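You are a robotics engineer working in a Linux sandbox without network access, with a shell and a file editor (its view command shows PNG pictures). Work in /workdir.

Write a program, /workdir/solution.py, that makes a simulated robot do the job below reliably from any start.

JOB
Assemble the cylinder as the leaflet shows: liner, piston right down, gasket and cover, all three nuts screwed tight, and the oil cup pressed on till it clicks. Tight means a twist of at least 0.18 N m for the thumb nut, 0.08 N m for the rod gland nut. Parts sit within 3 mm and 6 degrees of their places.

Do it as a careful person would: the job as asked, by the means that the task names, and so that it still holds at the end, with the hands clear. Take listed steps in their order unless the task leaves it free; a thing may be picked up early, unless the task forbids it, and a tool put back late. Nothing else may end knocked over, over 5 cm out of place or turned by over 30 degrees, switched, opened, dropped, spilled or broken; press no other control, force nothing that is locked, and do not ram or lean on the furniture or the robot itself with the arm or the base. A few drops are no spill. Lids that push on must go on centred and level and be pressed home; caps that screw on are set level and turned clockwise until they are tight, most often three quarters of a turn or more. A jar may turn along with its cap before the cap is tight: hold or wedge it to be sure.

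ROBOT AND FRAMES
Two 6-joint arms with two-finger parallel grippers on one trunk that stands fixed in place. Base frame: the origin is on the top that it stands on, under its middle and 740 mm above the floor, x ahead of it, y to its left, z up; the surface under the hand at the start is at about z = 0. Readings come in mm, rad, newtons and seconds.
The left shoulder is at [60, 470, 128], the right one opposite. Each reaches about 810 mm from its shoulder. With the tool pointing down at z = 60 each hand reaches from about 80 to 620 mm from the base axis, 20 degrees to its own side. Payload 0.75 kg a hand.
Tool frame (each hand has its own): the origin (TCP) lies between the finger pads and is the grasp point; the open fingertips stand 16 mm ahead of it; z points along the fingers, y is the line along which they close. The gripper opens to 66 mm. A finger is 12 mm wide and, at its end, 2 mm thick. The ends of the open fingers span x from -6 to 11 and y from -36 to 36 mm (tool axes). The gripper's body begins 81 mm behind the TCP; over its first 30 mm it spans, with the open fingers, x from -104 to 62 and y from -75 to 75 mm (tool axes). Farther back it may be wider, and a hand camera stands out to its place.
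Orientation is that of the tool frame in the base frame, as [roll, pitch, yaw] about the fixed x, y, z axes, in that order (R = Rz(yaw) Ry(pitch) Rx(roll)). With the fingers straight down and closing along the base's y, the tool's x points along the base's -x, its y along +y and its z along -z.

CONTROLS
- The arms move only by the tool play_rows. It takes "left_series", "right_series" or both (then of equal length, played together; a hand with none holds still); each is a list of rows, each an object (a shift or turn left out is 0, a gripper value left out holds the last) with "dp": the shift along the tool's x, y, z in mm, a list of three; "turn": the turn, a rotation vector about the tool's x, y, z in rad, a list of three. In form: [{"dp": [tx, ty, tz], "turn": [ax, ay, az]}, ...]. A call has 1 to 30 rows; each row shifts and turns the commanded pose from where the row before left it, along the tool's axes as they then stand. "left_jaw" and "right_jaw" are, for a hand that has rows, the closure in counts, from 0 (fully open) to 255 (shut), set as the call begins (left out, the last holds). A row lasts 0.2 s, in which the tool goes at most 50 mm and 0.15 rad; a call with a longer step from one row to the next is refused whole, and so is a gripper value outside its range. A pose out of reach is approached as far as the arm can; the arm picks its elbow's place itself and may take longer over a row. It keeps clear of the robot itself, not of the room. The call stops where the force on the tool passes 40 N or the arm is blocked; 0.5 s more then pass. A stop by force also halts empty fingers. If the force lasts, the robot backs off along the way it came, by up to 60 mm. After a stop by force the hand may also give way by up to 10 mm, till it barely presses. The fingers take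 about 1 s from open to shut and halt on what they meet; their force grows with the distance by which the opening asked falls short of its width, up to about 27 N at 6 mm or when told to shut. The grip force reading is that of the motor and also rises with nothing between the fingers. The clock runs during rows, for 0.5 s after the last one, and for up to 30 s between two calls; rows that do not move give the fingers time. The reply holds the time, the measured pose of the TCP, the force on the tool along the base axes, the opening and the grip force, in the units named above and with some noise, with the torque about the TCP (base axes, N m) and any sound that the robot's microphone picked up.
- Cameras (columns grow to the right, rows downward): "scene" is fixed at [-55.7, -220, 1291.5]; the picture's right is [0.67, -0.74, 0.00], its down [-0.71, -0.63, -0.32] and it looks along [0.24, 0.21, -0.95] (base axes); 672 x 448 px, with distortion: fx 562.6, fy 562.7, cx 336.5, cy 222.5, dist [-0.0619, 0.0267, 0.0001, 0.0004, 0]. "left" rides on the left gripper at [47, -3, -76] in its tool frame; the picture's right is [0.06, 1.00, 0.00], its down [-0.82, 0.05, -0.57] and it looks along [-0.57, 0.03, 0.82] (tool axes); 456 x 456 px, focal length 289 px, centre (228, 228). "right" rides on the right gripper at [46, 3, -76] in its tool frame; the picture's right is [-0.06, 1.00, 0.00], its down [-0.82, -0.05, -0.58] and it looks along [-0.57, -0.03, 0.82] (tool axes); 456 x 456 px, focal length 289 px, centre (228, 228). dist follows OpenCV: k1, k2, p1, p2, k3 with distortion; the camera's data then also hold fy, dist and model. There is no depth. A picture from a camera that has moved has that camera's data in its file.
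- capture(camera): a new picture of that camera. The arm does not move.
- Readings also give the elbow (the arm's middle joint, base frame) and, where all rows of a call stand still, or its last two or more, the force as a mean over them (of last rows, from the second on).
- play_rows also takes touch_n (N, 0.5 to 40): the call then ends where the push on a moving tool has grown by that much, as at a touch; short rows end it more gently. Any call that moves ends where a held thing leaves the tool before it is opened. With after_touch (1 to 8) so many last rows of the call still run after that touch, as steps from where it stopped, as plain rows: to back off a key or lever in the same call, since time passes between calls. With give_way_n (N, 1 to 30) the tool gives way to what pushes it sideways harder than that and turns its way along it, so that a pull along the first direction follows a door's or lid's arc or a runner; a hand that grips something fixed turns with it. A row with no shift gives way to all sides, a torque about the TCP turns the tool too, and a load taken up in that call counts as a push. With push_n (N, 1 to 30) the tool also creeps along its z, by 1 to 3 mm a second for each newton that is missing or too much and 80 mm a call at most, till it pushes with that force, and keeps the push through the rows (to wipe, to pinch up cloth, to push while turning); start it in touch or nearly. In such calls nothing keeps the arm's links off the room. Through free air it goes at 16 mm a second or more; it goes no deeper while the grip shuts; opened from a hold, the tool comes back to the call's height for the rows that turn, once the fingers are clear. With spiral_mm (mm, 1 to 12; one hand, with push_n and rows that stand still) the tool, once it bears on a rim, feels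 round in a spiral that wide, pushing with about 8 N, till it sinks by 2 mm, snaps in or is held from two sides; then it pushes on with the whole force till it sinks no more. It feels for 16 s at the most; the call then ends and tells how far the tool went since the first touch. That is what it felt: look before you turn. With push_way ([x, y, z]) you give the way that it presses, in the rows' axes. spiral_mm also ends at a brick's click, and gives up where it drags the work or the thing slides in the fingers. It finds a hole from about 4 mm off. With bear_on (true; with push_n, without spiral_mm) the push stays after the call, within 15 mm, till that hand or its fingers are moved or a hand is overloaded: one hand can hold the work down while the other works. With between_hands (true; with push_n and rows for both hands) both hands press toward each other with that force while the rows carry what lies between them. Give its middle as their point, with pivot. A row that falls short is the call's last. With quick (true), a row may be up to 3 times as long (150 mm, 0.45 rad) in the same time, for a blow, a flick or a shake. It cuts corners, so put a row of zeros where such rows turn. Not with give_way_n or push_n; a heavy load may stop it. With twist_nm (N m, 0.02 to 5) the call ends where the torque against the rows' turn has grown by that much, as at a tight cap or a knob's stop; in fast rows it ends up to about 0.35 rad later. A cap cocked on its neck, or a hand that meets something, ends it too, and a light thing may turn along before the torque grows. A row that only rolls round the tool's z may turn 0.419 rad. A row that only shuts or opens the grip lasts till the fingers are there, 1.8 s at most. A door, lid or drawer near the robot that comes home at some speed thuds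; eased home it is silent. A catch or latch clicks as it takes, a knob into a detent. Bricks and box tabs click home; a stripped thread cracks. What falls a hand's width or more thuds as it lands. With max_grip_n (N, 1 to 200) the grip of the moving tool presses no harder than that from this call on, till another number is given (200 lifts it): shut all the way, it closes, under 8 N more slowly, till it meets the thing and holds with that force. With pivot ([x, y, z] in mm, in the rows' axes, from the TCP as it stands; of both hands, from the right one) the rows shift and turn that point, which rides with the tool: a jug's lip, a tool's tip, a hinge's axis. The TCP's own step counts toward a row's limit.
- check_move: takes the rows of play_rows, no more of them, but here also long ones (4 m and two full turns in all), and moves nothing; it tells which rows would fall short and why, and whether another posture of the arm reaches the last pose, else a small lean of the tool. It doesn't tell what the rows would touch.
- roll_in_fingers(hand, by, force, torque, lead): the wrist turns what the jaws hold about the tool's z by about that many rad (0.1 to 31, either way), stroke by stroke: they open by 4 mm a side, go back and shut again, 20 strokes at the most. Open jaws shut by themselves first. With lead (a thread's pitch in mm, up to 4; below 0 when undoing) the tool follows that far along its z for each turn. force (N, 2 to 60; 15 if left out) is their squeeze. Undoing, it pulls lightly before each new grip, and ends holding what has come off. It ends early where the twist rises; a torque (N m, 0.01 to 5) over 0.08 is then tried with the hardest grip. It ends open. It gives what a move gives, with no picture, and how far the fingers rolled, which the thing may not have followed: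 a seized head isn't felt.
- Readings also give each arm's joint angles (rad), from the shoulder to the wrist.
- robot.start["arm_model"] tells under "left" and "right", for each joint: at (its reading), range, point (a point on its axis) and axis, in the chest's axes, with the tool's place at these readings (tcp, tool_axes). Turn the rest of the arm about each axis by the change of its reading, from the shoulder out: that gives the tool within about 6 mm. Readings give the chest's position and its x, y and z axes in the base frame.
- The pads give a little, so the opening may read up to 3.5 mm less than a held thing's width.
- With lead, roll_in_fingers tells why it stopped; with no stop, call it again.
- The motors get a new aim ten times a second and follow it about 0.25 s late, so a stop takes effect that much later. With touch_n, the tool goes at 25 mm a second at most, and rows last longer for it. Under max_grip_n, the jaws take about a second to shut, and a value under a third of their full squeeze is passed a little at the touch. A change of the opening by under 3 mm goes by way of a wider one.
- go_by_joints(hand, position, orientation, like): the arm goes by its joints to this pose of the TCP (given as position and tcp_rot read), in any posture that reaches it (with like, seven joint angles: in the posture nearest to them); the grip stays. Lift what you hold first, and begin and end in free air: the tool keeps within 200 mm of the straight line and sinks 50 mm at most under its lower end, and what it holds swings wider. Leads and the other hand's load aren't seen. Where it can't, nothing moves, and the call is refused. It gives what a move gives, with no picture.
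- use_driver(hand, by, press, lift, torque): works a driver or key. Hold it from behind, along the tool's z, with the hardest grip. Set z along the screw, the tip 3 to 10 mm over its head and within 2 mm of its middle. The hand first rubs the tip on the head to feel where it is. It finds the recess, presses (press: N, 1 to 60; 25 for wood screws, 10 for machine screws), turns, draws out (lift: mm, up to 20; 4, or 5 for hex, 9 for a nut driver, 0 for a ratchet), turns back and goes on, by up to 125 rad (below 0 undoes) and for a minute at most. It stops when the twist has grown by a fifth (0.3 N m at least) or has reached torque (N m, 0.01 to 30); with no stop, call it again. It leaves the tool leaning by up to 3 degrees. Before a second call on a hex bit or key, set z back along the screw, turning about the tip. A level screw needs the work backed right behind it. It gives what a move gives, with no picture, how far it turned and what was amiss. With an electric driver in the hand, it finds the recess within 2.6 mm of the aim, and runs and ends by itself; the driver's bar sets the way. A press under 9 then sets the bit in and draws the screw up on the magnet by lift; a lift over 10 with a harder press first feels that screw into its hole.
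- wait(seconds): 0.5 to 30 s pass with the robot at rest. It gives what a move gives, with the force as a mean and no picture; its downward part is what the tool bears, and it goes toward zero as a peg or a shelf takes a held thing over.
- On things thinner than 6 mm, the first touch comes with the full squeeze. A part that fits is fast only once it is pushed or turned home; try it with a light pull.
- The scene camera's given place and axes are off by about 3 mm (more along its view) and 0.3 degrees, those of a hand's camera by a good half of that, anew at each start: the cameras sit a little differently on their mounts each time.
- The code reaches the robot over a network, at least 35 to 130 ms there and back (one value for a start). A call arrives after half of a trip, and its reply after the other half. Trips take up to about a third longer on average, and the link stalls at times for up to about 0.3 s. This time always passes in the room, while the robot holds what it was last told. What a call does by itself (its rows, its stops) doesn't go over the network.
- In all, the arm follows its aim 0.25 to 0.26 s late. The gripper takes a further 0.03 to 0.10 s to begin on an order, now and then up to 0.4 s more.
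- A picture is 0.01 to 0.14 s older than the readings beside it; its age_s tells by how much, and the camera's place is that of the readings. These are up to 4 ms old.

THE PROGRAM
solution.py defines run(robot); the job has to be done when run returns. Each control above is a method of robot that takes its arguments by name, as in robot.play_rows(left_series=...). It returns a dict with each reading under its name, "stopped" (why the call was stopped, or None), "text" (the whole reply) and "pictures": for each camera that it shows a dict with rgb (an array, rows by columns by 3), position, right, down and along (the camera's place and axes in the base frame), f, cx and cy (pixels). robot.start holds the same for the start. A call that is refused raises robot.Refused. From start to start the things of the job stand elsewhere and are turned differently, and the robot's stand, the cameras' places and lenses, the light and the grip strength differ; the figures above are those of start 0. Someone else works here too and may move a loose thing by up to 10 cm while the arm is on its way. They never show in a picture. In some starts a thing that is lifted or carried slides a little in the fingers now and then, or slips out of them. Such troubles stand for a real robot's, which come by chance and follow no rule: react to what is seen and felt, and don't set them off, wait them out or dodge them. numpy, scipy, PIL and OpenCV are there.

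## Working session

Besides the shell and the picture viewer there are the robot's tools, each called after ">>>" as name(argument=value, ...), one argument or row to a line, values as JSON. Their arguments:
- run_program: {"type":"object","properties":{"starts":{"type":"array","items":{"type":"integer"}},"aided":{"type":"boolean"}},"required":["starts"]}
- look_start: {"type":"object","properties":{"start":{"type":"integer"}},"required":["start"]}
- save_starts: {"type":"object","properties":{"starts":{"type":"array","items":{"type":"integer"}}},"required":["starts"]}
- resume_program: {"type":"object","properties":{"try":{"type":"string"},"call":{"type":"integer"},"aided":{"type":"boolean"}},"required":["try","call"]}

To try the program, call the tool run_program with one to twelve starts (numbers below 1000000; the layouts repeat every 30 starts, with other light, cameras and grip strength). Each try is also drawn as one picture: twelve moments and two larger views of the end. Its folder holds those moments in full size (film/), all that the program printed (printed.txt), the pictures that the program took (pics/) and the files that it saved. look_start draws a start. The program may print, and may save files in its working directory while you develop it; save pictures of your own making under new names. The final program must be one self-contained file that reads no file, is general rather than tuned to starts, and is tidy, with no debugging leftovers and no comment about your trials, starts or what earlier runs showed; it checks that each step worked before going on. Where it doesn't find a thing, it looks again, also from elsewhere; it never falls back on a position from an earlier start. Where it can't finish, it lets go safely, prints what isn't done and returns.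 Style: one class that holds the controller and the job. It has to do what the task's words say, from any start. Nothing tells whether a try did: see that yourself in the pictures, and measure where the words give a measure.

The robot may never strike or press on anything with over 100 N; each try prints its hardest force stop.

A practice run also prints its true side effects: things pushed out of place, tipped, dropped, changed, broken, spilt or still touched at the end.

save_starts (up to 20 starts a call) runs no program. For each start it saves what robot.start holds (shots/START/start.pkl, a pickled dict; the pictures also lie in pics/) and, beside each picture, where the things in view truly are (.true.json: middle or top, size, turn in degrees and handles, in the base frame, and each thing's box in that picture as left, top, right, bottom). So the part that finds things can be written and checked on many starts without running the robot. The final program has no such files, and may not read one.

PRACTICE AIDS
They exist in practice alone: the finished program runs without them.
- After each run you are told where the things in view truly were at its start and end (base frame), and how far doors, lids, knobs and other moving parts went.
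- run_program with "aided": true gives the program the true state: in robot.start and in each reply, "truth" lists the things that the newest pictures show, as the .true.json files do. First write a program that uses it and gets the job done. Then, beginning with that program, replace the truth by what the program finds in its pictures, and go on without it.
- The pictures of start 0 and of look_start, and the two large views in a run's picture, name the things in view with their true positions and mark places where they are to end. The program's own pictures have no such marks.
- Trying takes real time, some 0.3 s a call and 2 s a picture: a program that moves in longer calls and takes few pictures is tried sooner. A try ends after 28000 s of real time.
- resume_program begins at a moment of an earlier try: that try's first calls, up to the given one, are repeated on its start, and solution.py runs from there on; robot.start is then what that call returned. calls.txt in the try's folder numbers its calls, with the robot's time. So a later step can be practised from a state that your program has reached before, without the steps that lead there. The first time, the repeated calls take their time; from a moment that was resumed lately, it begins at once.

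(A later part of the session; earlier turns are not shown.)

```bash
cd /workdir && cat src/c_vision.py
```

```text
# ---------------------------------------------------------------------------- pictures

MARGIN = 64
LEVEL = stiffness([20, 20, 0.01, 1e-5, 1e-5, 0.2])


def make_view(picture):
    pose = shift(picture["position"])
    u, _, v = np.linalg.svd(np.c_[picture["right"], picture["down"], picture["along"]])
    pose[:3, :3] = u @ v
    distorted = picture.get("dist") is not None
    tones = np.sqrt(picture["rgb"].astype(np.float32) + 10) * 16
    return Record(rgb=picture["rgb"], image=cv2.GaussianBlur(tones, (0, 0), 0.7), pose=pose, focal=picture["f"],
                  centre=np.array([picture["cx"], picture["cy"]]) - (0 if distorted else 0.5),
                  dist=picture["dist"][:2] if distorted else (0, 0),
                  free=np.ones(tones.shape[:2], bool), blockers=[], maps=None)


def pixels(view, points):
    """Where points in the camera's frame show in the picture."""
    flat = points[..., :2] / np.maximum(points[..., 2:], 1e-3)
    square = np.minimum((flat * flat).sum(-1, keepdims=True), 1)
    return flat * (1 + view.dist[0] * square + view.dist[1] * square ** 2) * view.focal + view.centre


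def project(view, points):
    return pixels(view, carry(inverse(view.pose), points))


def is_free(view, spots, border=1):
    height, width = view.free.shape
    inside = ((spots > border) & (spots < [width - 1 - border, height - 1 - border])).all(-1)
    index = np.where(inside[..., None], spots, 0).round().astype(int)
    return inside & view.free[index[..., 1], index[..., 0]]


def visible_edges(view, form, pose, blockers=()):
    """The outline points that can show: their places, pixels and normals in the picture."""
    eye = view.pose[:3, 3]
    points, tangents = outline(form, carry(inverse(pose), [eye])[0])
    local = inverse(view.pose) @ pose
    seen = carry(local, points)
    spots = pixels(view, seen)
    ahead = unit(pixels(view, carry(local, points + 0.05 * tangents)) - spots)
    points = carry(pose, points)
    shown = (seen[:, 2] > 15) & is_free(view, spots, 3)
    for other, where in [*view.blockers, *blockers]:
        into = inverse(where)
        shown[shown] = ~hidden(other, carry(into, points[shown]), carry(into, [eye])[0])
    return points[shown], spots[shown], ahead[shown, ::-1] * [1, -1]


def edge_candidates(view, spots, normals, reach):
    """The offsets and strengths of the four strongest edges along each normal."""
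    steps = np.arange(-reach - 1, reach + 1.01, 0.5)
    grid = spots[:, None] + steps[:, None] * normals[:, None]
    aside = (normals[:, ::-1] * [1, -1])[:, None]
    tones = sum(cv2.remap(view.image, (grid + k * aside).astype(np.float32), None, cv2.INTER_LINEAR,
                          borderMode=cv2.BORDER_REPLICATE) for k in (-1.5, 0, 1.5))
    slope = np.linalg.norm(tones[:, 4:] - tones[:, :-4], axis=2) / 6 * is_free(view, grid[:, 2:-2])
    before, here, after = slope[:, :-2], slope[:, 1:-1], slope[:, 2:]
    strength = np.where((here > before) & (here >= after) & (before > 0) & (after > 0), here, 0)
    offset = steps[3:-3] + 0.25 * np.clip((before - after) / np.minimum(before - 2 * here + after, -1e-6), -2, 2)
    best = np.argsort(-strength, 1)[:, :4]
    return np.take_along_axis(offset, best, 1), np.take_along_axis(strength, best, 1)


def associate(offsets, strengths, expected, spread):
    """Each point's likely edge offset, and how much it is trusted (0 to 1)."""
    weights = strengths ** 2 / (strengths ** 2 + 36) * np.sqrt(strengths / 6)
    weights = weights * np.exp(-0.5 * ((offsets - expected[:, None]) / spread) ** 2)
    total = weights.sum(1)
    return (weights * offsets).sum(1) / (total + 1e-9), total / (total + 0.15)


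def fit(views, forms, pose, prior, reaches=(5, 3, 2.5), blockers=(), anchor=None):
    """Moves the shapes, which share a pose, onto the pictures' edges; the prior ties it to the anchor."""
    anchor = pose if anchor is None else anchor
    for reach in reaches:
        rows = []
        for view, form in itertools.product(views, forms):
            points, spots, normals = visible_edges(view, form, pose, [
                *blockers, *((other, pose) for other in forms if other is not form)])
            if len(points):
                seen = carry(inverse(view.pose), points)
                pull = view.focal / seen[:, 2:] * np.c_[normals, -(normals * seen[:, :2]).sum(1) / seen[:, 2]]
                pull = pull @ view.pose[:3, :3].T
                rows.append(np.hstack([pull, np.cross(points - pose[:3, 3], pull),
                                       *edge_candidates(view, spots, normals, reach)]))
        if sum(map(len, rows)) < 8:
            return Record(pose=pose, score=0.0, count=0, information=np.zeros((6, 6)))
        rates, offsets, strengths = np.split(np.vstack(rows), [6, 10], 1)
        step, back = np.zeros(6), prior @ twist(pose, anchor)
        for spread in np.geomspace(reach / 1.5, max(reach / 6, 0.7), 6):
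            target, trust = associate(offsets, strengths, rates @ step, spread)
            weighted = rates.T * trust / max(spread, 1) ** 2
            step = np.linalg.solve(weighted @ rates + prior, weighted @ target + back)
        pose = twisted(pose, step)
    trust = associate(offsets, strengths, rates @ step, 0.7)[1]
    return Record(pose=pose, score=trust.mean(), count=len(trust), information=rates.T * trust @ rates)


def edge_maps(view):
    """For eight directions of the normal, how well each pixel looks like such an edge."""
    if view.maps is None:
        smooth = cv2.GaussianBlur(view.image, (0, 0), 0.7)
        dx, dy = cv2.Sobel(smooth, -1, 1, 0) / 8, cv2.Sobel(smooth, -1, 0, 1) / 8
        view.contrast = size = np.sqrt((dx ** 2 + dy ** 2).sum(2))
        maps = []
        for angle in np.arange(8) * np.pi / 8:
            across = np.linalg.norm(dx * np.cos(angle) + dy * np.sin(angle), axis=2)
            value = np.where(view.free, (across / (size + 1.5)) ** 4 * size / (size + 3), 0.15)
            maps.append(np.pad(cv2.GaussianBlur(value, (0, 0), 1.0), MARGIN, constant_values=0.15))
        view.maps = np.array(maps, np.float32)
    return view.maps


def level_point(view, spots, height):
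    """The points at this height that show at these pixels; far off for pixels above the horizon."""
    flat = (np.asarray(spots) - view.centre) / view.focal
    flat = flat / (1 + view.dist[0] * (flat * flat).sum(-1, keepdims=True))
    rays = np.insert(flat, 2, 1, axis=-1) @ view.pose[:3, :3].T
    return view.pose[:3, 3] + rays * (height - view.pose[2, 3]) / np.minimum(rays[..., 2:], -0.01)


def match(view, form, pose, reach):
    """Slides the outline across the picture; tells the best score and the pose, moved level, that has it."""
    points, spots, normals = visible_edges(view, form, pose)
    if len(spots) < 12:
        return 0.0, pose
    size = 2 * reach + 1
    windows = np.lib.stride_tricks.sliding_window_view(edge_maps(view), (size, size), (1, 2))
    column, row = spots.round().astype(int).T + MARGIN - reach
    bins = np.round(np.arctan2(normals[:, 1], normals[:, 0]) * 8 / np.pi).astype(int) % 8
    scores = windows[bins, row, column].sum(0) / (len(spots) + 10)
    by = np.array(np.unravel_index(scores.argmax(), scores.shape))[::-1] - reach
    middle = points.mean(0)
    return scores.max(), shift(level_point(view, project(view, [middle])[0] + by, middle[2]) - middle) @ pose


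def silhouette(view, blocks):
    """The pixels that convex blocks cover, each given by its corners in the base frame."""
    covered = np.zeros(view.free.shape, np.uint8)
    for block in blocks:
        seen = carry(inverse(view.pose), block)
        front, behind = seen[seen[:, 2] > 5], seen[seen[:, 2] <= 5]
        cuts = front[:, None] + (behind - front[:, None]) * ((front[:, 2:] - 5) / (front[:, 2:] - behind[:, 2]))[..., None]
        if len(front):
            spots = pixels(view, np.vstack([front, cuts.reshape(-1, 3)]))
            cv2.fillConvexPoly(covered, cv2.convexHull(spots.round().astype(np.int32)), 1)
    return covered


def peaks(values, count, radius):
    """The columns and rows of the highest places, no two of them close together."""
    values, found = values.astype(np.float32), []
    for _ in range(count):
        _, top, _, place = cv2.minMaxLoc(values)
        if top <= 0:
            break
        found.append(place)
        cv2.circle(values, place, radius, 0, -1)
    return np.array(found, int).reshape(-1, 2)


def top_view(view, values, height):
    """Samples a map of the picture on a level grid over the work area, 3 mm apart."""
    grid = np.stack(np.meshgrid(np.arange(0.0, 720, 3), np.arange(-480, 480, 3), height), -1)[:, :, 0]
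    spots = project(view, grid.reshape(-1, 3)).reshape(*grid.shape[:2], 2).astype(np.float32)
    return grid, cv2.remap(values.astype(np.float32), spots, None, cv2.INTER_LINEAR)


def spot_casting(view):
    """Looks for the casting where the picture shows something like its blue foot plate."""
    rgb = view.rgb.astype(np.float32)
    blue = (rgb[..., 2] - rgb[..., 0]) / (rgb.sum(2) + 60)
    grid, blue = top_view(view, np.clip(blue - np.percentile(blue, 75) - 0.05, 0, 0.1), 19)
    best = Record(score=0.0)
    for column, row in peaks(cv2.GaussianBlur(blue, (0, 0), 14), 5, 30):
        tries = [match(view, CASTING, shift([*grid[row, column, :2], BOARD_TOP]) @ about(Z, yaw), 30)
                 for yaw in np.arange(45) * 8 * DEG]
        for _, pose in sorted(tries, key=lambda t: -t[0])[:3]:
            found = fit([view], [CASTING, BOARD], fit([view], [CASTING], pose, LEVEL, (5, 3)).pose, LEVEL, (8, 5, 3, 2))
            if found.count > 150 and found.score > best.score:
                best = found
        if best.score > 0.7:
            break
    return best


def spot_leaflet(views, rig):
    """Looks for the leaflet beyond the board."""
    blockers = [(CASTING, rig)]
    tries = [match(views[0], LEAFLET, rig @ shift([ahead, aside, -BOARD_TOP]) @ about(Z, yaw * DEG), 22)
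             for ahead in (160, 220, 280) for aside in (-160, -80, 0, 80, 160) for yaw in range(-21, 22, 2)]
    fits = [fit(views, [LEAFLET], pose, LEVEL, (8, 5, 3), blockers) for _, pose in sorted(tries, key=lambda t: -t[0])[:8]]
    return max(fits, key=lambda found: found.score)


def clutter(views, known, rig, count):
    """The places on the table where the pictures show most edges that no known thing accounts for."""
    total, weight = 0, 0.2
    for view in views:
        edge_maps(view)
        rim = silhouette(view, [carry(rig, BOARD.blocks[0])]) > silhouette(
            view, [carry(rig, BOARD.blocks[0] * [0.985, 0.995, 0])])
        covered = rim | silhouette(view, [carry(pose, block) for form, pose in known for block in form.blocks])
        plain = cv2.dilate(covered | ~view.free, np.ones((7, 7))) == 0
        grid, shown = top_view(view, plain, 16)
        shown *= np.exp(-(np.linalg.norm(grid - view.pose[:3, 3], axis=2) / 450) ** 4)
        total = total + shown * top_view(view, np.clip(view.contrast / 4 - 0.8, 0, 1), 16)[1]
        weight = weight + shown
    heaps = cv2.GaussianBlur(total / weight, (0, 0), 4.5)
    column, row = peaks((heaps - 0.05) * (heaps == cv2.dilate(heaps, np.ones((7, 7)))), count, 8).T
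    return grid[row, column]


def attitudes(item, upright):
    """Turns of a part to try: standing, or else in any other way."""
    if not item.round:
        yaws = about(Z, np.arange(24) * 7.5 * DEG)
        return yaws if upright else (yaws[:, None] @ turn([0 * X, 0.2 * X, -0.2 * X, 0.2 * Y, -0.2 * Y, np.pi * Y])).reshape(-1, 4, 4)
    if upright:
        return np.eye(4)[None]
    index = np.arange(420 if item.form.high[2] > 60 else 130)
    return about(Z, index * np.pi * (3 - np.sqrt(5))) @ about(Y, np.arccos(1 - 2 * (index + 0.5) / len(index)))


def loose(item, pose, spread):
    """A prior that lets a part shift by about spread mm, and turn to match."""
    return stiffness(np.array([1, 1, 1, 0.033, 0.033, 1e-3 if item.round else 0.033]) * spread, pose)


def evidence(found):
    return (found.score - 0.5) * found.count


def showing(views, place):
    """The views that show a place, the best first."""
    ranges = np.array([np.linalg.norm(view.pose[:3, 3] - place) for view in views])
    rooms = np.array([is_free(view, project(view, place + 20 * np.vstack([np.eye(3), -np.eye(3)]))).mean()
                      for view in views])
    return [views[k] for k in np.argsort(ranges / (rooms + 0.01) ** 2) if rooms[k] > 0.3 and ranges[k] < 520][:6]


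def colour_suits(views, item, pose):
    """Tells steel from brass, copper and the red gasket."""
    blocks = [carry(pose, block) for block in item.form.blocks]
    rgb = np.vstack([view.rgb[view.free & (silhouette(view, blocks) > 0)] for view in views]).astype(float)
    warmth = np.median((rgb[:, 0] - rgb[:, 2]) / (rgb[:, 0] + rgb[:, 2] + 20)) if len(rgb) else 0
    return warmth < 0.22 if item.name in ("liner", "thumb nut") else warmth > 0.16 or item.form is PISTON


def identify(views, item, place, turns, blockers):
    """The best fit of a part that rests about this place, in one of these turns."""
    views = showing(views, np.add(place, 15 * Z))
    poses = turns @ along(Z, -item.bulk)
    poses = shift(place) @ along(Z, -carry(poses, np.vstack(item.form.blocks))[..., 2].min(1)) @ poses
    fits = [Record(score=0.0, count=0)]
    for view in views[:3]:
        reach = (14 + item.bulk * 0.8) * view.focal / np.linalg.norm(view.pose[:3, 3] - place)
        tries = sorted((match(view, item.form, pose, int(min(reach, MARGIN))) for pose in poses), key=lambda t: -t[0])
        fits += [fit(views, [item.form], pose, loose(item, pose, 6), (7, 4, 2.5), blockers)
                 for score, pose in tries[:1 + len(turns) // 40] if score > 0.17]
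    return max([found for found in fits if found.count == 0 or colour_suits(views[:3], item, found.pose)], key=evidence)
```

```bash
cd /workdir && cat src/d_kinematics.py src/e_parts.py src/f_moving.py
```

```text
# ---------------------------------------------------------------------------- arm kinematics

JOINTS = [0, 1, 3, 4, 5, 6]
# What sets the true tool off from the read one: joint offsets, sag of shoulder and elbow, two link
# lengths, shift and lean of the arm's foot, shift and turn of the hand. These are their spreads.
ERROR_SPREADS = np.r_[[DEG] * 3, [3 * DEG] * 3, [0.7 * DEG] * 2, 2, 2, 7, 7, 3, [0.3 * DEG] * 2, [1.2] * 3, [0.3 * DEG] * 3]


def forward(arm, joints, lengths=None):
    """The tool's pose and the elbow's place at these joint readings."""
    upper, fore = arm.lengths[:2] if lengths is None else np.moveaxis(lengths, -1, 0)
    waist, shoulder, elbow, roll, pitch, spin = np.moveaxis(joints * arm.senses, -1, 0)
    at_elbow = shift(arm.shoulder) @ about(Z, waist) @ about(Y, shoulder + arm.bend) @ along(Z, upper)
    at_wrist = at_elbow @ about(Y, elbow - arm.bend) @ along(Z, fore) @ about(Z, roll)
    return at_wrist @ about(Y, pitch) @ about(Z, spin) @ along(Z, arm.lengths[2]), at_elbow[..., :3, 3]


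def backward(arm, pose):
    """The joint readings for a read pose; the arm is stretched toward one out of its reach."""
    upper, fore, hand = arm.lengths
    wrist = pose[..., :3, 3] - hand * pose[..., :3, 2] - arm.shoulder
    span = np.linalg.norm(wrist, axis=-1)
    fold = np.arccos(np.clip((span ** 2 - upper ** 2 - fore ** 2) / (2 * upper * fore), -1, 1))
    waist = np.arctan2(wrist[..., 1], wrist[..., 0])
    lean = np.arccos(wrist[..., 2] / span) - np.arctan2(fore * np.sin(fold), upper + fore * np.cos(fold))
    rest = about(Y, -lean - fold) @ about(Z, -waist) @ pose
    return arm.senses * np.stack([
        waist, lean - arm.bend, fold + arm.bend, np.arctan2(rest[..., 1, 2], rest[..., 0, 2]),
        tilt(rest), np.arctan2(rest[..., 2, 1], -rest[..., 2, 0])], -1)


def stretch(arm, joints):
    """How far out the wrist is, in units of half a metre; the shoulder's load goes with it."""
    return (arm.lengths[0] * np.sin(joints[..., 1:2] + arm.bend)
            + arm.lengths[1] * np.sin(joints[..., 1:2] + joints[..., 2:3])) / 500


def lead(arm, joints, slack):
    """How far the aims lie from the joints; slack runs from -1 to 1 across each joint's dead band."""
    return slack * dead_band(arm, joints) - stretch(arm, joints) * [0, 0.5 * DEG, 0, 0, 0, 0]


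def dead_band(arm, joints):
    """The half widths of the joints' friction, taken on the small side so as never to overshoot."""
    return (np.array([0.07, 0.05, 0.18, 0.06, 0.09, 0.07]) + stretch(arm, joints) * [0, 0.58, 0, 0, 0, 0]) * DEG


def true_pose(arm, joints, errors=None):
    """Where the tool truly is at these joint readings."""
    errors = arm.errors if errors is None else errors
    bent = joints + errors[..., :6]
    bent[..., 1:3] += errors[..., 6:8] * (stretch(arm, joints) - 1)
    tool = forward(arm, bent, arm.lengths[:2] + errors[..., 8:10])[0]
    foot = shift(arm.shoulder + errors[..., 10:13]) @ turn(errors[..., 13:15] @ [X, Y]) @ shift(-arm.shoulder)
    return foot @ tool @ shift(errors[..., 15:18]) @ turn(errors[..., 18:21])


def solve(arm, pose):
    """The joint readings at which the tool truly has this pose."""
    joints = backward(arm, pose) - arm.errors[:6]
    for _ in range(4):
        ideal = forward(arm, joints + arm.errors[:6])[0]
        joints = backward(arm, pose @ inverse(true_pose(arm, joints)) @ ideal) - arm.errors[:6]
    return joints


def leeway(arm, joints):
    """The angle left to a joint limit, a straight elbow or wrist, or a shoulder so unloaded that it has play."""
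    fold = joints[..., 2] - arm.bend + min(arm.errors[2], 0)
    limits = np.minimum(joints - arm.ranges[:, 0], arm.ranges[:, 1] - joints).min(-1)
    return np.min([limits - 0.08, fold - 0.27, joints[..., 4] - 0.3, 1.5 * (stretch(arm, joints)[..., 0] - 0.25)], axis=0)


def spaced(arm, route):
    """Close joint readings along a route, and how far the tool has gone or turned at each."""
    fine = np.vstack([route[:1]] + [np.linspace(a, b, 31)[1:] for a, b in zip(route, route[1:])])
    poses = forward(arm, fine)[0]
    steps = twist(poses[:-1], poses[1:])
    lengths = np.maximum(np.linalg.norm(steps[:, :3], axis=1), 290 * np.linalg.norm(steps[:, 3:], axis=1))
    return fine, np.r_[0, np.cumsum(lengths + 1e-6)]


def resampled(fine, gone, marks):
    return np.stack([np.interp(marks, gone, column) for column in fine.T], 1)


def calibrate(arm, rig):
    """Fits the arm's errors to its sightings of the rig, most closely to those in the latest posture."""
    joints = np.array([s.joints for s in arm.sightings])
    seen = np.array([s.seen for s in arm.sightings])
    apart = np.linalg.norm((joints - joints[-1]) * [3, 3, 2, 1, 1, 0.5], axis=1)
    age = np.arange(len(joints))[::-1]
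    slack = 0.04 + 0.3 * np.tanh(apart) + 0.1 * np.tanh(age / 3)
    whiten = np.array([np.linalg.inv(np.linalg.cholesky(s.scatter + np.diag([k ** 2] * 3 + [(k / 200) ** 2] * 3)))
                       for s, k in zip(arm.sightings, slack)])
    probes = np.vstack([np.zeros(len(ERROR_SPREADS)), np.diag(ERROR_SPREADS) * 1e-3])
    for round_ in range(5):
        misses = twist(rig, true_pose(arm, joints, (arm.errors + probes)[:, None]) @ arm.mount @ seen)
        misses = np.einsum("nij,knj->kni", whiten, misses)
        trust = 1 / np.sqrt(1 + (misses[0] ** 2).sum(1) / 25 * (round_ > 1))
        misses = (misses * trust[:, None]).reshape(len(probes), -1)
        rates = (misses[1:] - misses[0]) / 1e-3
        normal = rates @ rates.T + np.eye(len(rates))
        arm.errors = arm.errors - ERROR_SPREADS * np.linalg.solve(
            normal, rates @ misses[0] + arm.errors / ERROR_SPREADS)
    arm.doubts = (np.linalg.cholesky(np.linalg.inv(normal)) * ERROR_SPREADS[:, None]).T


# ---------------------------------------------------------------------------- the parts

def part(name, form, seat, entry, width, grip, bite, release=0.0, round_=True, leans=(0, 10, 20, 30, 40)):
    """seat: its place on the casting; entry: the height at which it begins to go in; width, grip: the
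    span and height at which it is held, bite: how far the fingertips reach past that; release: how far
    above its seat the fingers must let go; leans: the tool's angles to its axis for fitting it."""
    return Record(name=name, form=form, seat=np.array(seat, float), entry=entry, width=width, grip=grip, bite=bite,
                  bulk=7.0 if form is PISTON else form.high[2] / 2, release=release, round=round_, screws="nut" in name, leans=np.array(leans) * DEG, pose=None, fitted=False)


def parts_list():
    return [part("liner", LINER, (0, 0, 14), 70.1, 37.7, 49, 7, release=19),
            part("piston", PISTON, (0, 0, 14), 70.1, 8, 88, 8),
            part("gasket", GASKET, (0, 0, 70.1), 87.2, 56, 1, 4.5, release=7, round_=False),
            part("cover", COVER, (0, 0, 72.1), 113.5, 56, 4.5, 2.7, round_=False),
            part("thumb nut", THUMB_NUT, (*STUDS[0], 78.8), 87.2, 25.4, 19, 6, leans=[0]),
            part("thumb nut", THUMB_NUT, (*STUDS[1], 78.8), 87.2, 25.4, 19, 6, leans=[0]),
            part("gland nut", GLAND_NUT, (0, 0, 89.2), 113.5, 24.2, 9, 6, leans=[0]),
            part("oil cup", OIL_CUP, (*NIPPLE, 47.3), 56.9, 19.5, 22, 7, leans=(0, 10, 20))]


def grasps(item, lean, yaws):
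    """Tool poses in the part's frame: leaning from its axis, with the fingers closing across it."""
    leaning = about(Y, -lean) @ DOWN
    corners = [(FINGER[k, side], 0, FINGER[k, 0]) for k, side in ((1, 1), (0, 1), (0, 2), (1, 2))]
    rim = carry(leaning, np.vstack([np.linspace(a, b, 80) for a, b in zip(corners, corners[1:])]))
    level = rim[:, 2].min() + item.bite
    touching = rim[rim[:, 2] <= level, 0]
    middle = 0 if item.screws and lean == 0 else (touching.min() + touching.max()) / 2
    return about(Z, np.add(yaws, np.pi / 2)) @ shift([-middle, 0, item.grip - level]) @ leaning


def jaw_counts(gap):
    return int(np.clip(round(255 * (1 - gap / FULL_GAP)), 0, 255))


STAND_OFF = 55.0
LIFT = 35.0
HOVER = 22.0


def open_gap(item):
    return min(item.width + 22, FULL_GAP)


Setback = RuntimeError


class CylinderAssembly:
    """The controller of both arms and the job."""

    def __init__(self, robot):
        self.robot = robot
        self.parts = parts_list()
        self.rig = None
        self.leaflet = None
        self.floor = 0.0
        self.random = np.random.default_rng(0)
        self.arms = [self.make_arm(side, robot.start) for side in ("left", "right")]
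        self.note(robot.start)
        for arm in self.arms:
            self.find_mount(arm, robot.start["pictures"][arm.side])

    # ------------------------------------------------------------------------ moving

    @staticmethod
    def make_arm(side, start):
        model = start["arm_model"][side]
        points = np.array([*np.array(model["point"])[[1, 3, 5]], model["tcp"]])
        upper = points[1] - points[0]
        sense = np.sign(model["axis"][0][2])
        return Record(side=side, shoulder=points[0] + start["chest position"],
                      lengths=np.linalg.norm(np.diff(points, axis=0), axis=1),
                      bend=np.arctan2(upper @ np.cross(model["axis"][1], Z), upper[2]) - model["at"][1],
                      senses=np.array([sense, 1, 1, sense, 1, sense]), ranges=np.array(model["range"])[JOINTS],
                      errors=np.zeros(len(ERROR_SPREADS)), doubts=np.diag(ERROR_SPREADS), sightings=[],
                      slack=np.zeros(6), held=None, grip=None)

    def note(self, reply):
        """Takes over the readings of a reply."""
        for arm in self.arms:
            pose = shift(reply[f"{arm.side}_position"])
            pose[:3, :3] = Rotation.from_euler("xyz", reply[f"{arm.side}_tcp_rot"]).as_matrix()
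            arm.joints = backward(arm, pose)
            arm.gap = reply[f"{arm.side}_finger_gap"]
            arm.force = np.array(reply[f"{arm.side}_force"])
        return reply

    @staticmethod
    def tool(arm):
        return true_pose(arm, arm.joints)

    def follow(self, arm, path, gap=None, rest=1, **options):
        """Plays a path of joint readings, leading each joint by its friction; tells why it stopped."""
        if gap is not None:
            options[f"{arm.side}_jaw"] = jaw_counts(gap)
        for first in range(0, len(path), 30 - rest):
            points = np.vstack([arm.joints, path[first:first + 30 - rest]])
            bands, slacks = dead_band(arm, points), [arm.slack]
            for step, band in zip(np.diff(points, axis=0), bands[1:]):
                slacks.append(np.clip(slacks[-1] + step * [1, 8, 4, 1, 1, 1] / band, -1, 1))
            poses = forward(arm, points + lead(arm, points, np.array(slacks)))[0]
            rows = [{"dp": step[:3].tolist(), "turn": step[3:].tolist()}
                    for step in twist(np.eye(4), inverse(poses[:-1]) @ poses[1:])]
            reply = self.note(self.robot.play_rows(
                **{f"{arm.side}_series": rows + [{"dp": [0, 0, 0]}] * rest}, **options))
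            moved = arm.joints - points[0]
            if reply["stopped"] or "out of reach" in reply["text"]:
                arm.slack = np.zeros(6)
                return reply["stopped"] or "out of reach"
            arm.slack = np.clip(slacks[-1] + (points[-1] - arm.joints) / bands[-1], -1, 1)
            sliding = (abs(moved) > 0.15 * DEG) & (slacks[-1] * (points[-1] - points[-2]) > 0)
            arm.slack[sliding] = np.sign(slacks[-1][sliding])
        return None

    def glide(self, arm, pose, pace=12.0, **options):
        """Moves the tool along a straight line, by about pace mm a row."""
        start = self.tool(arm)
        by = twist(start, pose)
        count = int(np.ceil(max(np.linalg.norm(by[:3]) / pace, np.linalg.norm(by[3:]) / 0.08, 1)))
        path = solve(arm, twisted(start, np.outer(np.arange(1, count + 1) / count, by)))
        return self.follow(arm, path, **options)

    def steer(self, arm, frame, by, **options):
        """Makes a small twist of a frame fixed in the tool, sparing a joint that would have to reverse."""
        here = self.tool(arm) @ frame
        weights = 1 / np.array([0.3, 0.3, 1.2, 0.5 * DEG, 0.5 * DEG, 0.3 * DEG])
        rates = twist(here, true_pose(arm, arm.joints + 1e-5 * np.eye(6)) @ frame) * weights / 1e-5
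        choices = []
        for spared in ((), (1,), (2,)):
            step, used = np.zeros(6), np.setdiff1d(range(6), spared)
            step[used] = np.linalg.lstsq(rates[used].T, by * weights, rcond=None)[0]
            crossing = abs(np.sign(step) - arm.slack) * (step != 0) * dead_band(arm, arm.joints)
            doubt = np.minimum(0.4 * crossing, 3 * abs(step))[1:3, None] * rates[1:3]
            choices.append((((step @ rates - by * weights) ** 2).sum() + (doubt ** 2).sum(), step))
        step = min(choices, key=lambda choice: choice[0])[1]
        count = int(np.linalg.norm(by[:3]) / 4) + 1
        return self.follow(arm, arm.joints + np.outer(np.arange(1, count + 1) / count, step), rest=0, **options)

    def set_gap(self, arm, gap, **options):
        self.note(self.robot.play_rows(**{f"{arm.side}_series": [{"dp": [0, 0, 0]}] * 2,
                                          f"{arm.side}_jaw": jaw_counts(gap)}, **options))

    def fixtures(self):
        fixed = [(POST, np.eye(4))] + [(ARM_BASE, shift(arm.shoulder * [1, 1, 0])) for arm in self.arms]
        if self.rig is not None:
            fixed += [(form, self.rig) for form in (BOARD, PEDESTAL, CASTING)]
        if self.leaflet is not None:
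            fixed.append((LEAFLET, self.leaflet))
        return fixed

    def ground(self, point):
        """The height of what lies under a point."""
        column = np.c_[np.tile(point[:2], (120, 1)), np.arange(120) + 0.5]
        inside = np.min([depth_outside(form, self.rig, column) for form in (BOARD, PEDESTAL, CASTING)], axis=0) < 0
        return (column[:, 2] + 0.5)[inside].max(initial=0)

    def standing(self, but=None):
        """The shapes and poses of the parts that are known and not in a hand."""
        return [(item.form, item.pose) for item in self.parts
                if item.pose is not None and item is not but and all(arm.held is not item for arm in self.arms)]

    def clearance(self, arm, joints, gap, load=None, but=None):
        """The least distance of hand, forearm and load (a shape and its pose in the tool) from anything."""
        tools = true_pose(arm, joints)
        spheres = hand_spheres(gap)
        if load is not None:
            spheres = np.vstack([spheres, np.pad(carry(load[1], load[0].edges[::2, :3]), ((0, 0), (0, 1)))])
        points = carry(tools, spheres[:, :3])
        forearm = np.linspace(points[:, len(hand_spheres(gap)) - 1], forward(arm, joints)[1], 5, axis=1)[:, 1:]
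        points = np.concatenate([points, forearm], 1)
        radii = np.r_[spheres[:, 3], [45] * 4]
        flat = points.reshape(-1, 3)
        distance = flat[:, 2] - self.floor
        for form, pose in self.fixtures() + self.standing(but):
            distance = np.minimum(distance, depth_outside(form, pose, flat))
        return (distance.reshape(len(joints), -1) - radii).min(1)

    def travel(self, arm, goal, gap=None):
        """Takes the arm to these joint readings on the shortest way found that is clear."""
        width = arm.gap if gap is None else max(gap, arm.gap)
        for margin in (22, 22, 12, 6):
            route = self.find_route(arm, goal, width, margin)
            if route is not None:
                break
        else:
            raise Setback("no clear way for the arm")
        fine, gone = spaced(arm, route)
        count = int(gone[-1] / 32) + 1
        speeds = np.r_[0.4, np.ones(count), 0.6, 0.25] if count > 1 else np.ones(2)
        stopped = self.follow(arm, resampled(fine, gone, np.cumsum(speeds) / speeds.sum() * gone[-1]), gap)
        if stopped:
            raise Setback(f"the arm was stopped on its way: {stopped}")

    def find_route(self, arm, goal, gap, margin):
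        """A chain of joint readings that keeps a margin, which may dwindle toward both ends."""
        load = (arm.held.form, arm.grip) if arm.held else None
        ends = np.array([arm.joints, goal])
        tools = true_pose(arm, ends)
        least = self.clearance(arm, ends, gap, load) - 1.5

        def is_clear(joints):
            away = twist(tools[:, None], true_pose(arm, joints))
            wanted = np.minimum((least[:, None] + 0.12 * np.linalg.norm(away[..., :3], axis=2)).min(0), margin)
            return self.clearance(arm, joints, gap, load) >= wanted

        lifts = np.array([along(Z, up) @ tools @ along(Z, -back) for up, back in (
            (0, 25), (0, 60), (25, 0), (50, 0), (80, 0), (120, 0), (170, 0))]).reshape(-1, 4, 4)
        noise = self.random.normal([0, -0.8, 0.2, 0, 0, 0], [0.5, 0.6, 0.8, 0.3, 0.8, 0.3], (120, 6))
        between = ends[0] + self.random.uniform(-0.2, 1.2, (120, 1)).clip(0, 1) * (ends[1] - ends[0])
        stops = np.vstack([solve(arm, lifts), between + np.geomspace(0.05, 0.7, 120)[:, None] * noise])
        stops = stops[leeway(arm, stops) > -0.05]
        stops = np.vstack([ends, stops[is_clear(stops)]])
        costs = np.linalg.norm((stops[:, None] - stops) * [6, 6, 4, 2, 2, 1], axis=2) + 0.1
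        checked = set()
        for _ in range(150):
            before = dijkstra(costs, indices=0, return_predecessors=True)[1]
            if before[1] < 0:
                return None
            chain = [1]
            while chain[0]:
                chain.insert(0, before[chain[0]])
            for leg in set(zip(chain, chain[1:])) - checked:
                fine, gone = spaced(arm, stops[list(leg)])
                if not is_clear(resampled(fine, gone, np.linspace(0, gone[-1], int(gone[-1] / 10) + 3))).all():
                    costs[leg] = np.inf
                    break
                checked.add(leg)
            else:
                return stops[chain]
        return None
```

```bash
cd /workdir && cat src/g_looking.py src/h_planning.py src/i_handling.py
```

```text
    # ------------------------------------------------------------------------ looking

    def find_mount(self, arm, picture):
        """Finds where the hand's camera sits from where the fingers show in its picture."""
        view = make_view(picture)
        arm.read_mount = view.pose = inverse(forward(arm, arm.joints)[0]) @ view.pose
        fingers = fit([view], [finger_edges(arm.gap)], np.eye(4), stiffness([5] * 3 + [1e-4] * 3), (12, 6, 3, 2))
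        arm.mount = inverse(fingers.pose) @ view.pose

    def look(self, arm):
        """A picture from the hand, which also serves to correct the arm's readings."""
        view = make_view(self.robot.capture(camera=arm.side)["pictures"][arm.side])
        joints = backward(arm, view.pose @ inverse(arm.read_mount))
        arm.slack = np.clip(arm.slack + (arm.joints - joints) / dead_band(arm, joints), -1, 1)
        arm.joints = view.joints = joints
        view.pose = arm.mount
        view.free = cv2.dilate(silhouette(view, finger_blocks(arm.gap)), np.ones((5, 5))) == 0
        view.pose = self.tool(arm) @ arm.mount
        if self.rig is not None:
            self.gauge(arm, view)
        return view

    def gauge(self, arm, view):
        doubts = twist(self.rig, true_pose(arm, arm.joints, arm.errors + arm.doubts) @ arm.mount
                       @ inverse(view.pose) @ self.rig)
        prior = np.linalg.inv(4 * doubts.T @ doubts + np.diag([0.6 ** 2] * 3 + [0.003 ** 2] * 3))
        blockers = self.standing() + ([(arm.held.form, self.tool(arm) @ arm.grip)] if arm.held else [])
        start, reaches = self.rig, (6, 4, 2.5) if len(arm.sightings) > 3 else (12, 8, 5, 3, 2.5)
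        if not arm.sightings:
            start = fit([view], [CASTING], match(view, CASTING, start, 60)[1], prior, (10, 6)).pose
        found = fit([view], [CASTING, BOARD], start, prior, reaches, blockers, anchor=self.rig)
        view.gauge = found
        if found.score > 0.55 and found.count > (30 if arm.sightings else 200):
            arm.sightings.append(Record(joints=arm.joints, seen=inverse(view.pose) @ found.pose, scatter=np.linalg.inv(
                found.information / 3 + stiffness([100] * 3 + [1] * 3))))
            calibrate(arm, self.rig)
            view.pose = self.tool(arm) @ arm.mount

    def see_grip(self, arm, view):
        """Measures how the held part sits in the fingers; tells how well it was seen."""
        item = arm.held
        close = Record(**{**vars(view), "pose": arm.mount, "free": np.ones_like(view.free), "blockers": [
            (shape(*(piece(corners=block) for block in finger_blocks(arm.gap))), np.eye(4))]})
        held_at = along(Z, item.grip)
        spreads = [2, 0.3, 2, 0.6 * DEG, 3 * DEG, 1.5 * DEG]
        into = np.eye(6)
        into[:3, 3:] = -np.cross(arm.grip[:3, :3] @ held_at[:3, 3], np.eye(3)).T
        found = fit([close], [item.form], arm.grip, into.T @ stiffness(spreads) @ into, (8, 5, 3, 2.5))
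        return found


    def settled(self, item, views, pose):
        """The part's best fit near a pose; it is taken to stand flat on the ground unless it plainly doesn't."""
        middle = along(Z, item.bulk)
        place = (pose @ middle)[:3, 3]
        views, screens = showing(views, place), self.screens(item)
        nudges = turn(np.array([0 * X, X, -X, Y, -Y]) * min(0.2, 6 / item.form.high[2]))
        best = max((fit(views, [item.form], start, loose(item, start, 4), (5, 3, 2.5), screens)
                    for start in pose @ middle @ nudges @ inverse(middle)), key=evidence)
        if tilt(pose) < 20 * DEG:
            flat = shift([*place[:2], self.ground(place)]) @ swing(pose[:3, 2], Z) @ shift(-pose[:3, 3]) @ pose
            flat = fit(views, [item.form], flat, LEVEL, (5, 3, 2.5), screens)
            if flat.score > best.score - 0.03:
                return flat
        return best

    def screens(self, item):
        """What may hide a part."""
        return [(CASTING, self.rig), *self.standing(item)]

    def locate(self, views, items):
        """Looks in the pictures for these parts, first as standing, then as lying or leaning."""
        for item in items:
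            item.pose = None
        for upright, least in ((True, 0.73), (False, 0.7)):
            missing = {item.name: item for item in items if item.pose is None}.values()
            known = [thing for thing in self.fixtures() + self.standing() if thing[0].high[2] > 0 and thing[0] is not PEDESTAL]
            places = clutter(views, known, self.rig, len(missing) + (6 if upright else 2)) if missing else []
            finds = [(identify(views, item, [*place[:2], self.ground(place)], attitudes(item, upright),
                               self.screens(item)), item.name) for place in places for item in missing]
            for found, name in sorted(finds, key=lambda find: -evidence(find[0])):
                for item in items:
                    if item.name == name and item.pose is None and found.score > least and found.count > 40 and all(
                            depth_outside(form, pose, carry(found.pose, item.form.edges[:, :3])).min() > 0
                            for form, pose in self.standing()):
                        found = self.settled(item, views, found.pose)
                        item.pose, item.seen = found.pose, found.score
                        break

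    # ------------------------------------------------------------------------ planning

    def strain(self, arm, poses, gap, load=None, but=None, room=1.5):
        """A cost for each series of tool poses (... x n x 4 x 4), infinite if it cannot be taken."""
        joints = solve(arm, poses.reshape(-1, 4, 4)).reshape(-1, poses.shape[-3], 6)
        free = leeway(arm, joints).min(1)
        free[abs(np.diff(joints, axis=1)).max((1, 2), initial=0) > 1.2] = -1
        cost = np.full(len(joints), np.inf)
        if (free > 0).any():
            able = joints[free > 0]
            clear = self.clearance(arm, able.reshape(-1, 6), gap, load, but).reshape(len(able), -1).min(1)
            cost[free > 0] = np.where(clear > room, 3 * np.exp(-free[free > 0] / 0.12) + 2 * np.exp(-clear / 4)
                                      + 0.15 * (able[:, 0, [3, 5]] ** 2).sum(1), np.inf)
        return cost.reshape(poses.shape[:-3])

    def pick_poses(self, item, lean):
        """The tool poses from which a part may be taken at this lean, and the grips they give."""
        yaws = np.arange(36) * 10 * DEG if item.round else np.array([0, np.pi])
        return item.pose @ grasps(item, lean, yaws)

    def best_pick(self, arm, item, lean):
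        tools = self.pick_poses(item, lean)
        ways = np.stack([tools @ along(Z, -back) for back in (0, 20, STAND_OFF)] + [along(Z, LIFT) @ tools], 1)
        cost = self.strain(arm, ways, open_gap(item), but=item)
        return cost.min(), tools[cost.argmin()]

    def best_put(self, arm, item, place, grip, heights):
        """The cost and the part's pose for putting it at a place, turned as suits the arm best."""
        yaws = np.arange(36) * 10 * DEG if item.round else np.array([0, np.pi])
        poses = place @ about(Z, yaws)
        tools = poses @ inverse(grip)
        ways = np.stack([along(Z, height) @ tools for height in heights], 1)
        cost = self.strain(arm, ways, min(item.width + 8, FULL_GAP), but=item, room=0.5)
        return cost.min(), poses[cost.argmin()]

    def viewpoint(self, arm, point, distance, steep=45 * DEG, unlike=(), aim=30 * DEG):
        """Joint readings from which the hand's camera sees a point, if possible from a new side; steep and
        aim are the line of sight's angles to the vertical and to the fingers."""
        yaws, leans = (grid.ravel() for grid in np.meshgrid(np.arange(24) * 15 * DEG, np.arange(-25, 40, 12) * DEG))
        target = arm.mount[:3, 3] + distance * np.array([-np.sin(aim), 0, np.cos(aim)])
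        tools = shift(point) @ about(Z, yaws) @ about(Y, -leans) @ DOWN @ shift(-target)
        cost = self.strain(arm, tools[:, None], FULL_GAP, room=20) + 2 * (leans + aim - steep) ** 2
        eyes = (tools @ arm.mount)[:, :3, 3]
        for eye in unlike:
            cost += 3 * np.exp(-np.linalg.norm(unit(eyes - point) - unit(eye - point), axis=1) / 0.4)
        return solve(arm, tools[cost.argmin()]) if cost.min() < np.inf else None

    def park(self, arm):
        side = np.sign(arm.shoulder[1])
        return self.travel(arm, backward(arm, shift(arm.shoulder + [200, -side * 40, 100])
                                         @ about(Z, -side * 0.4) @ DOWN), FULL_GAP)

    def seat(self, item):
        return self.rig @ shift(item.seat)

    def fit_heights(self, item):
        return item.release, (item.release + item.entry - item.seat[2]) / 2 + 5, item.entry - item.seat[2] + HOVER

    def plan_direct(self, item):
        plans = []
        for arm, lean in itertools.product(self.arms, item.leans):
            grip = inverse(grasps(item, lean, 0))
            put = self.best_put(arm, item, self.seat(item), grip, self.fit_heights(item))[0]
            if put < np.inf:
                pick, tool = self.best_pick(arm, item, lean)
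                plans.append(Record(cost=pick + 2 * put + 1.5 * lean, arm=arm, tool=tool, lean=lean))
        return min(plans, key=lambda plan: plan.cost, default=Record(cost=np.inf))

    # ------------------------------------------------------------------------ handling

    def approach(self, arm, frame, goal, end=0.0, tolerance=0.6, way=-Z):
        """Brings a frame fixed in the tool along a way till it is end mm short of the goal, and never
        backs, since the joints jump where they reverse; tells if it arrived within the tolerance."""
        for _ in range(25):
            miss = twist(self.tool(arm) @ frame, goal)
            left = miss[:3] @ way - end
            aside = miss[:3] - (miss[:3] @ way) * way
            off = max(np.linalg.norm(aside), 40 * abs(miss[5]))
            if left < 1 and off < tolerance:
                return True
            if left < -1.2:
                return False
            step = np.clip(0.35 * left + 0.3, 0.2, 7)
            if self.steer(arm, frame, np.r_[0.7 * aside + step * way, 0.6 * miss[3:]]):
                return False
        return False

    def sink(self, arm, goal, end, pace, free_force):
        """Lowers the held part toward end mm above the goal, till it bears on something; tells its height."""
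        for _ in range(60):
            miss = twist(self.tool(arm) @ arm.grip, goal)
            left = -miss[2] - end
            if left < 0.7 or arm.force[2] > free_force + 5:
                break
            if self.steer(arm, arm.grip, np.r_[0.4 * miss[:2], -min(pace, 0.6 * left + 0.3), 0.4 * miss[3:]]):
                break
        return -twist(self.tool(arm) @ arm.grip, goal)[2]

    def roll(self, arm, angle, pace=0.41, gap=None, **options):
        """Turns the hand about its own axis, after setting the fingers; tells the torque that resists at the end."""
        count = int(abs(angle) / pace) + 1
        rows = [{"turn": [0, 0, angle / count]}] * count
        if gap is not None:
            rows, options[f"{arm.side}_jaw"] = [{"dp": [0, 0, 0]}] + rows, jaw_counts(gap)
        reply = self.note(self.robot.play_rows(**{f"{arm.side}_series": rows}, **options))
        arm.slack[5] = np.sign(angle) * arm.senses[5]
        return np.inf if reply["stopped"] else -forward(arm, arm.joints)[0][:3, 2] @ reply[f"{arm.side}_moment"]

    def regrip(self, arm, item, back):
        """Opens, turns the hand back, centres it on the nut and shuts it; tells the nut's height."""
        self.roll(arm, -back, gap=item.width + 6)
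        view = self.look(arm)
        found = fit([view], [item.form], item.pose, stiffness([1, 1, 2, 0.02, 0.02, 0.01]), (8, 5, 3))
        item.pose = found.pose
        height = item.pose[2, 3] - self.seat(item)[2, 3]
        tips = shift([-arm.errors[15], -arm.errors[16], FINGERTIP])
        goal = self.seat(item)[:3, 3] + Z * (height + item.grip - item.bite)
        for _ in range(5):
            here = self.tool(arm) @ tips
            miss = twist(here, shift(goal) @ swing(here[:3, 2], -Z) @ shift(-here[:3, 3]) @ here)
            if np.linalg.norm(miss[:2]) < 0.9 and -2 < miss[2] < 3.5:
                break
            self.steer(arm, tips, np.r_[0.7 * miss[:2], 0.6 * miss[2] if not -1 < miss[2] < 3 else 0, 0.5 * miss[3:]])
        self.set_gap(arm, 0)
        return found.score, height, miss
```

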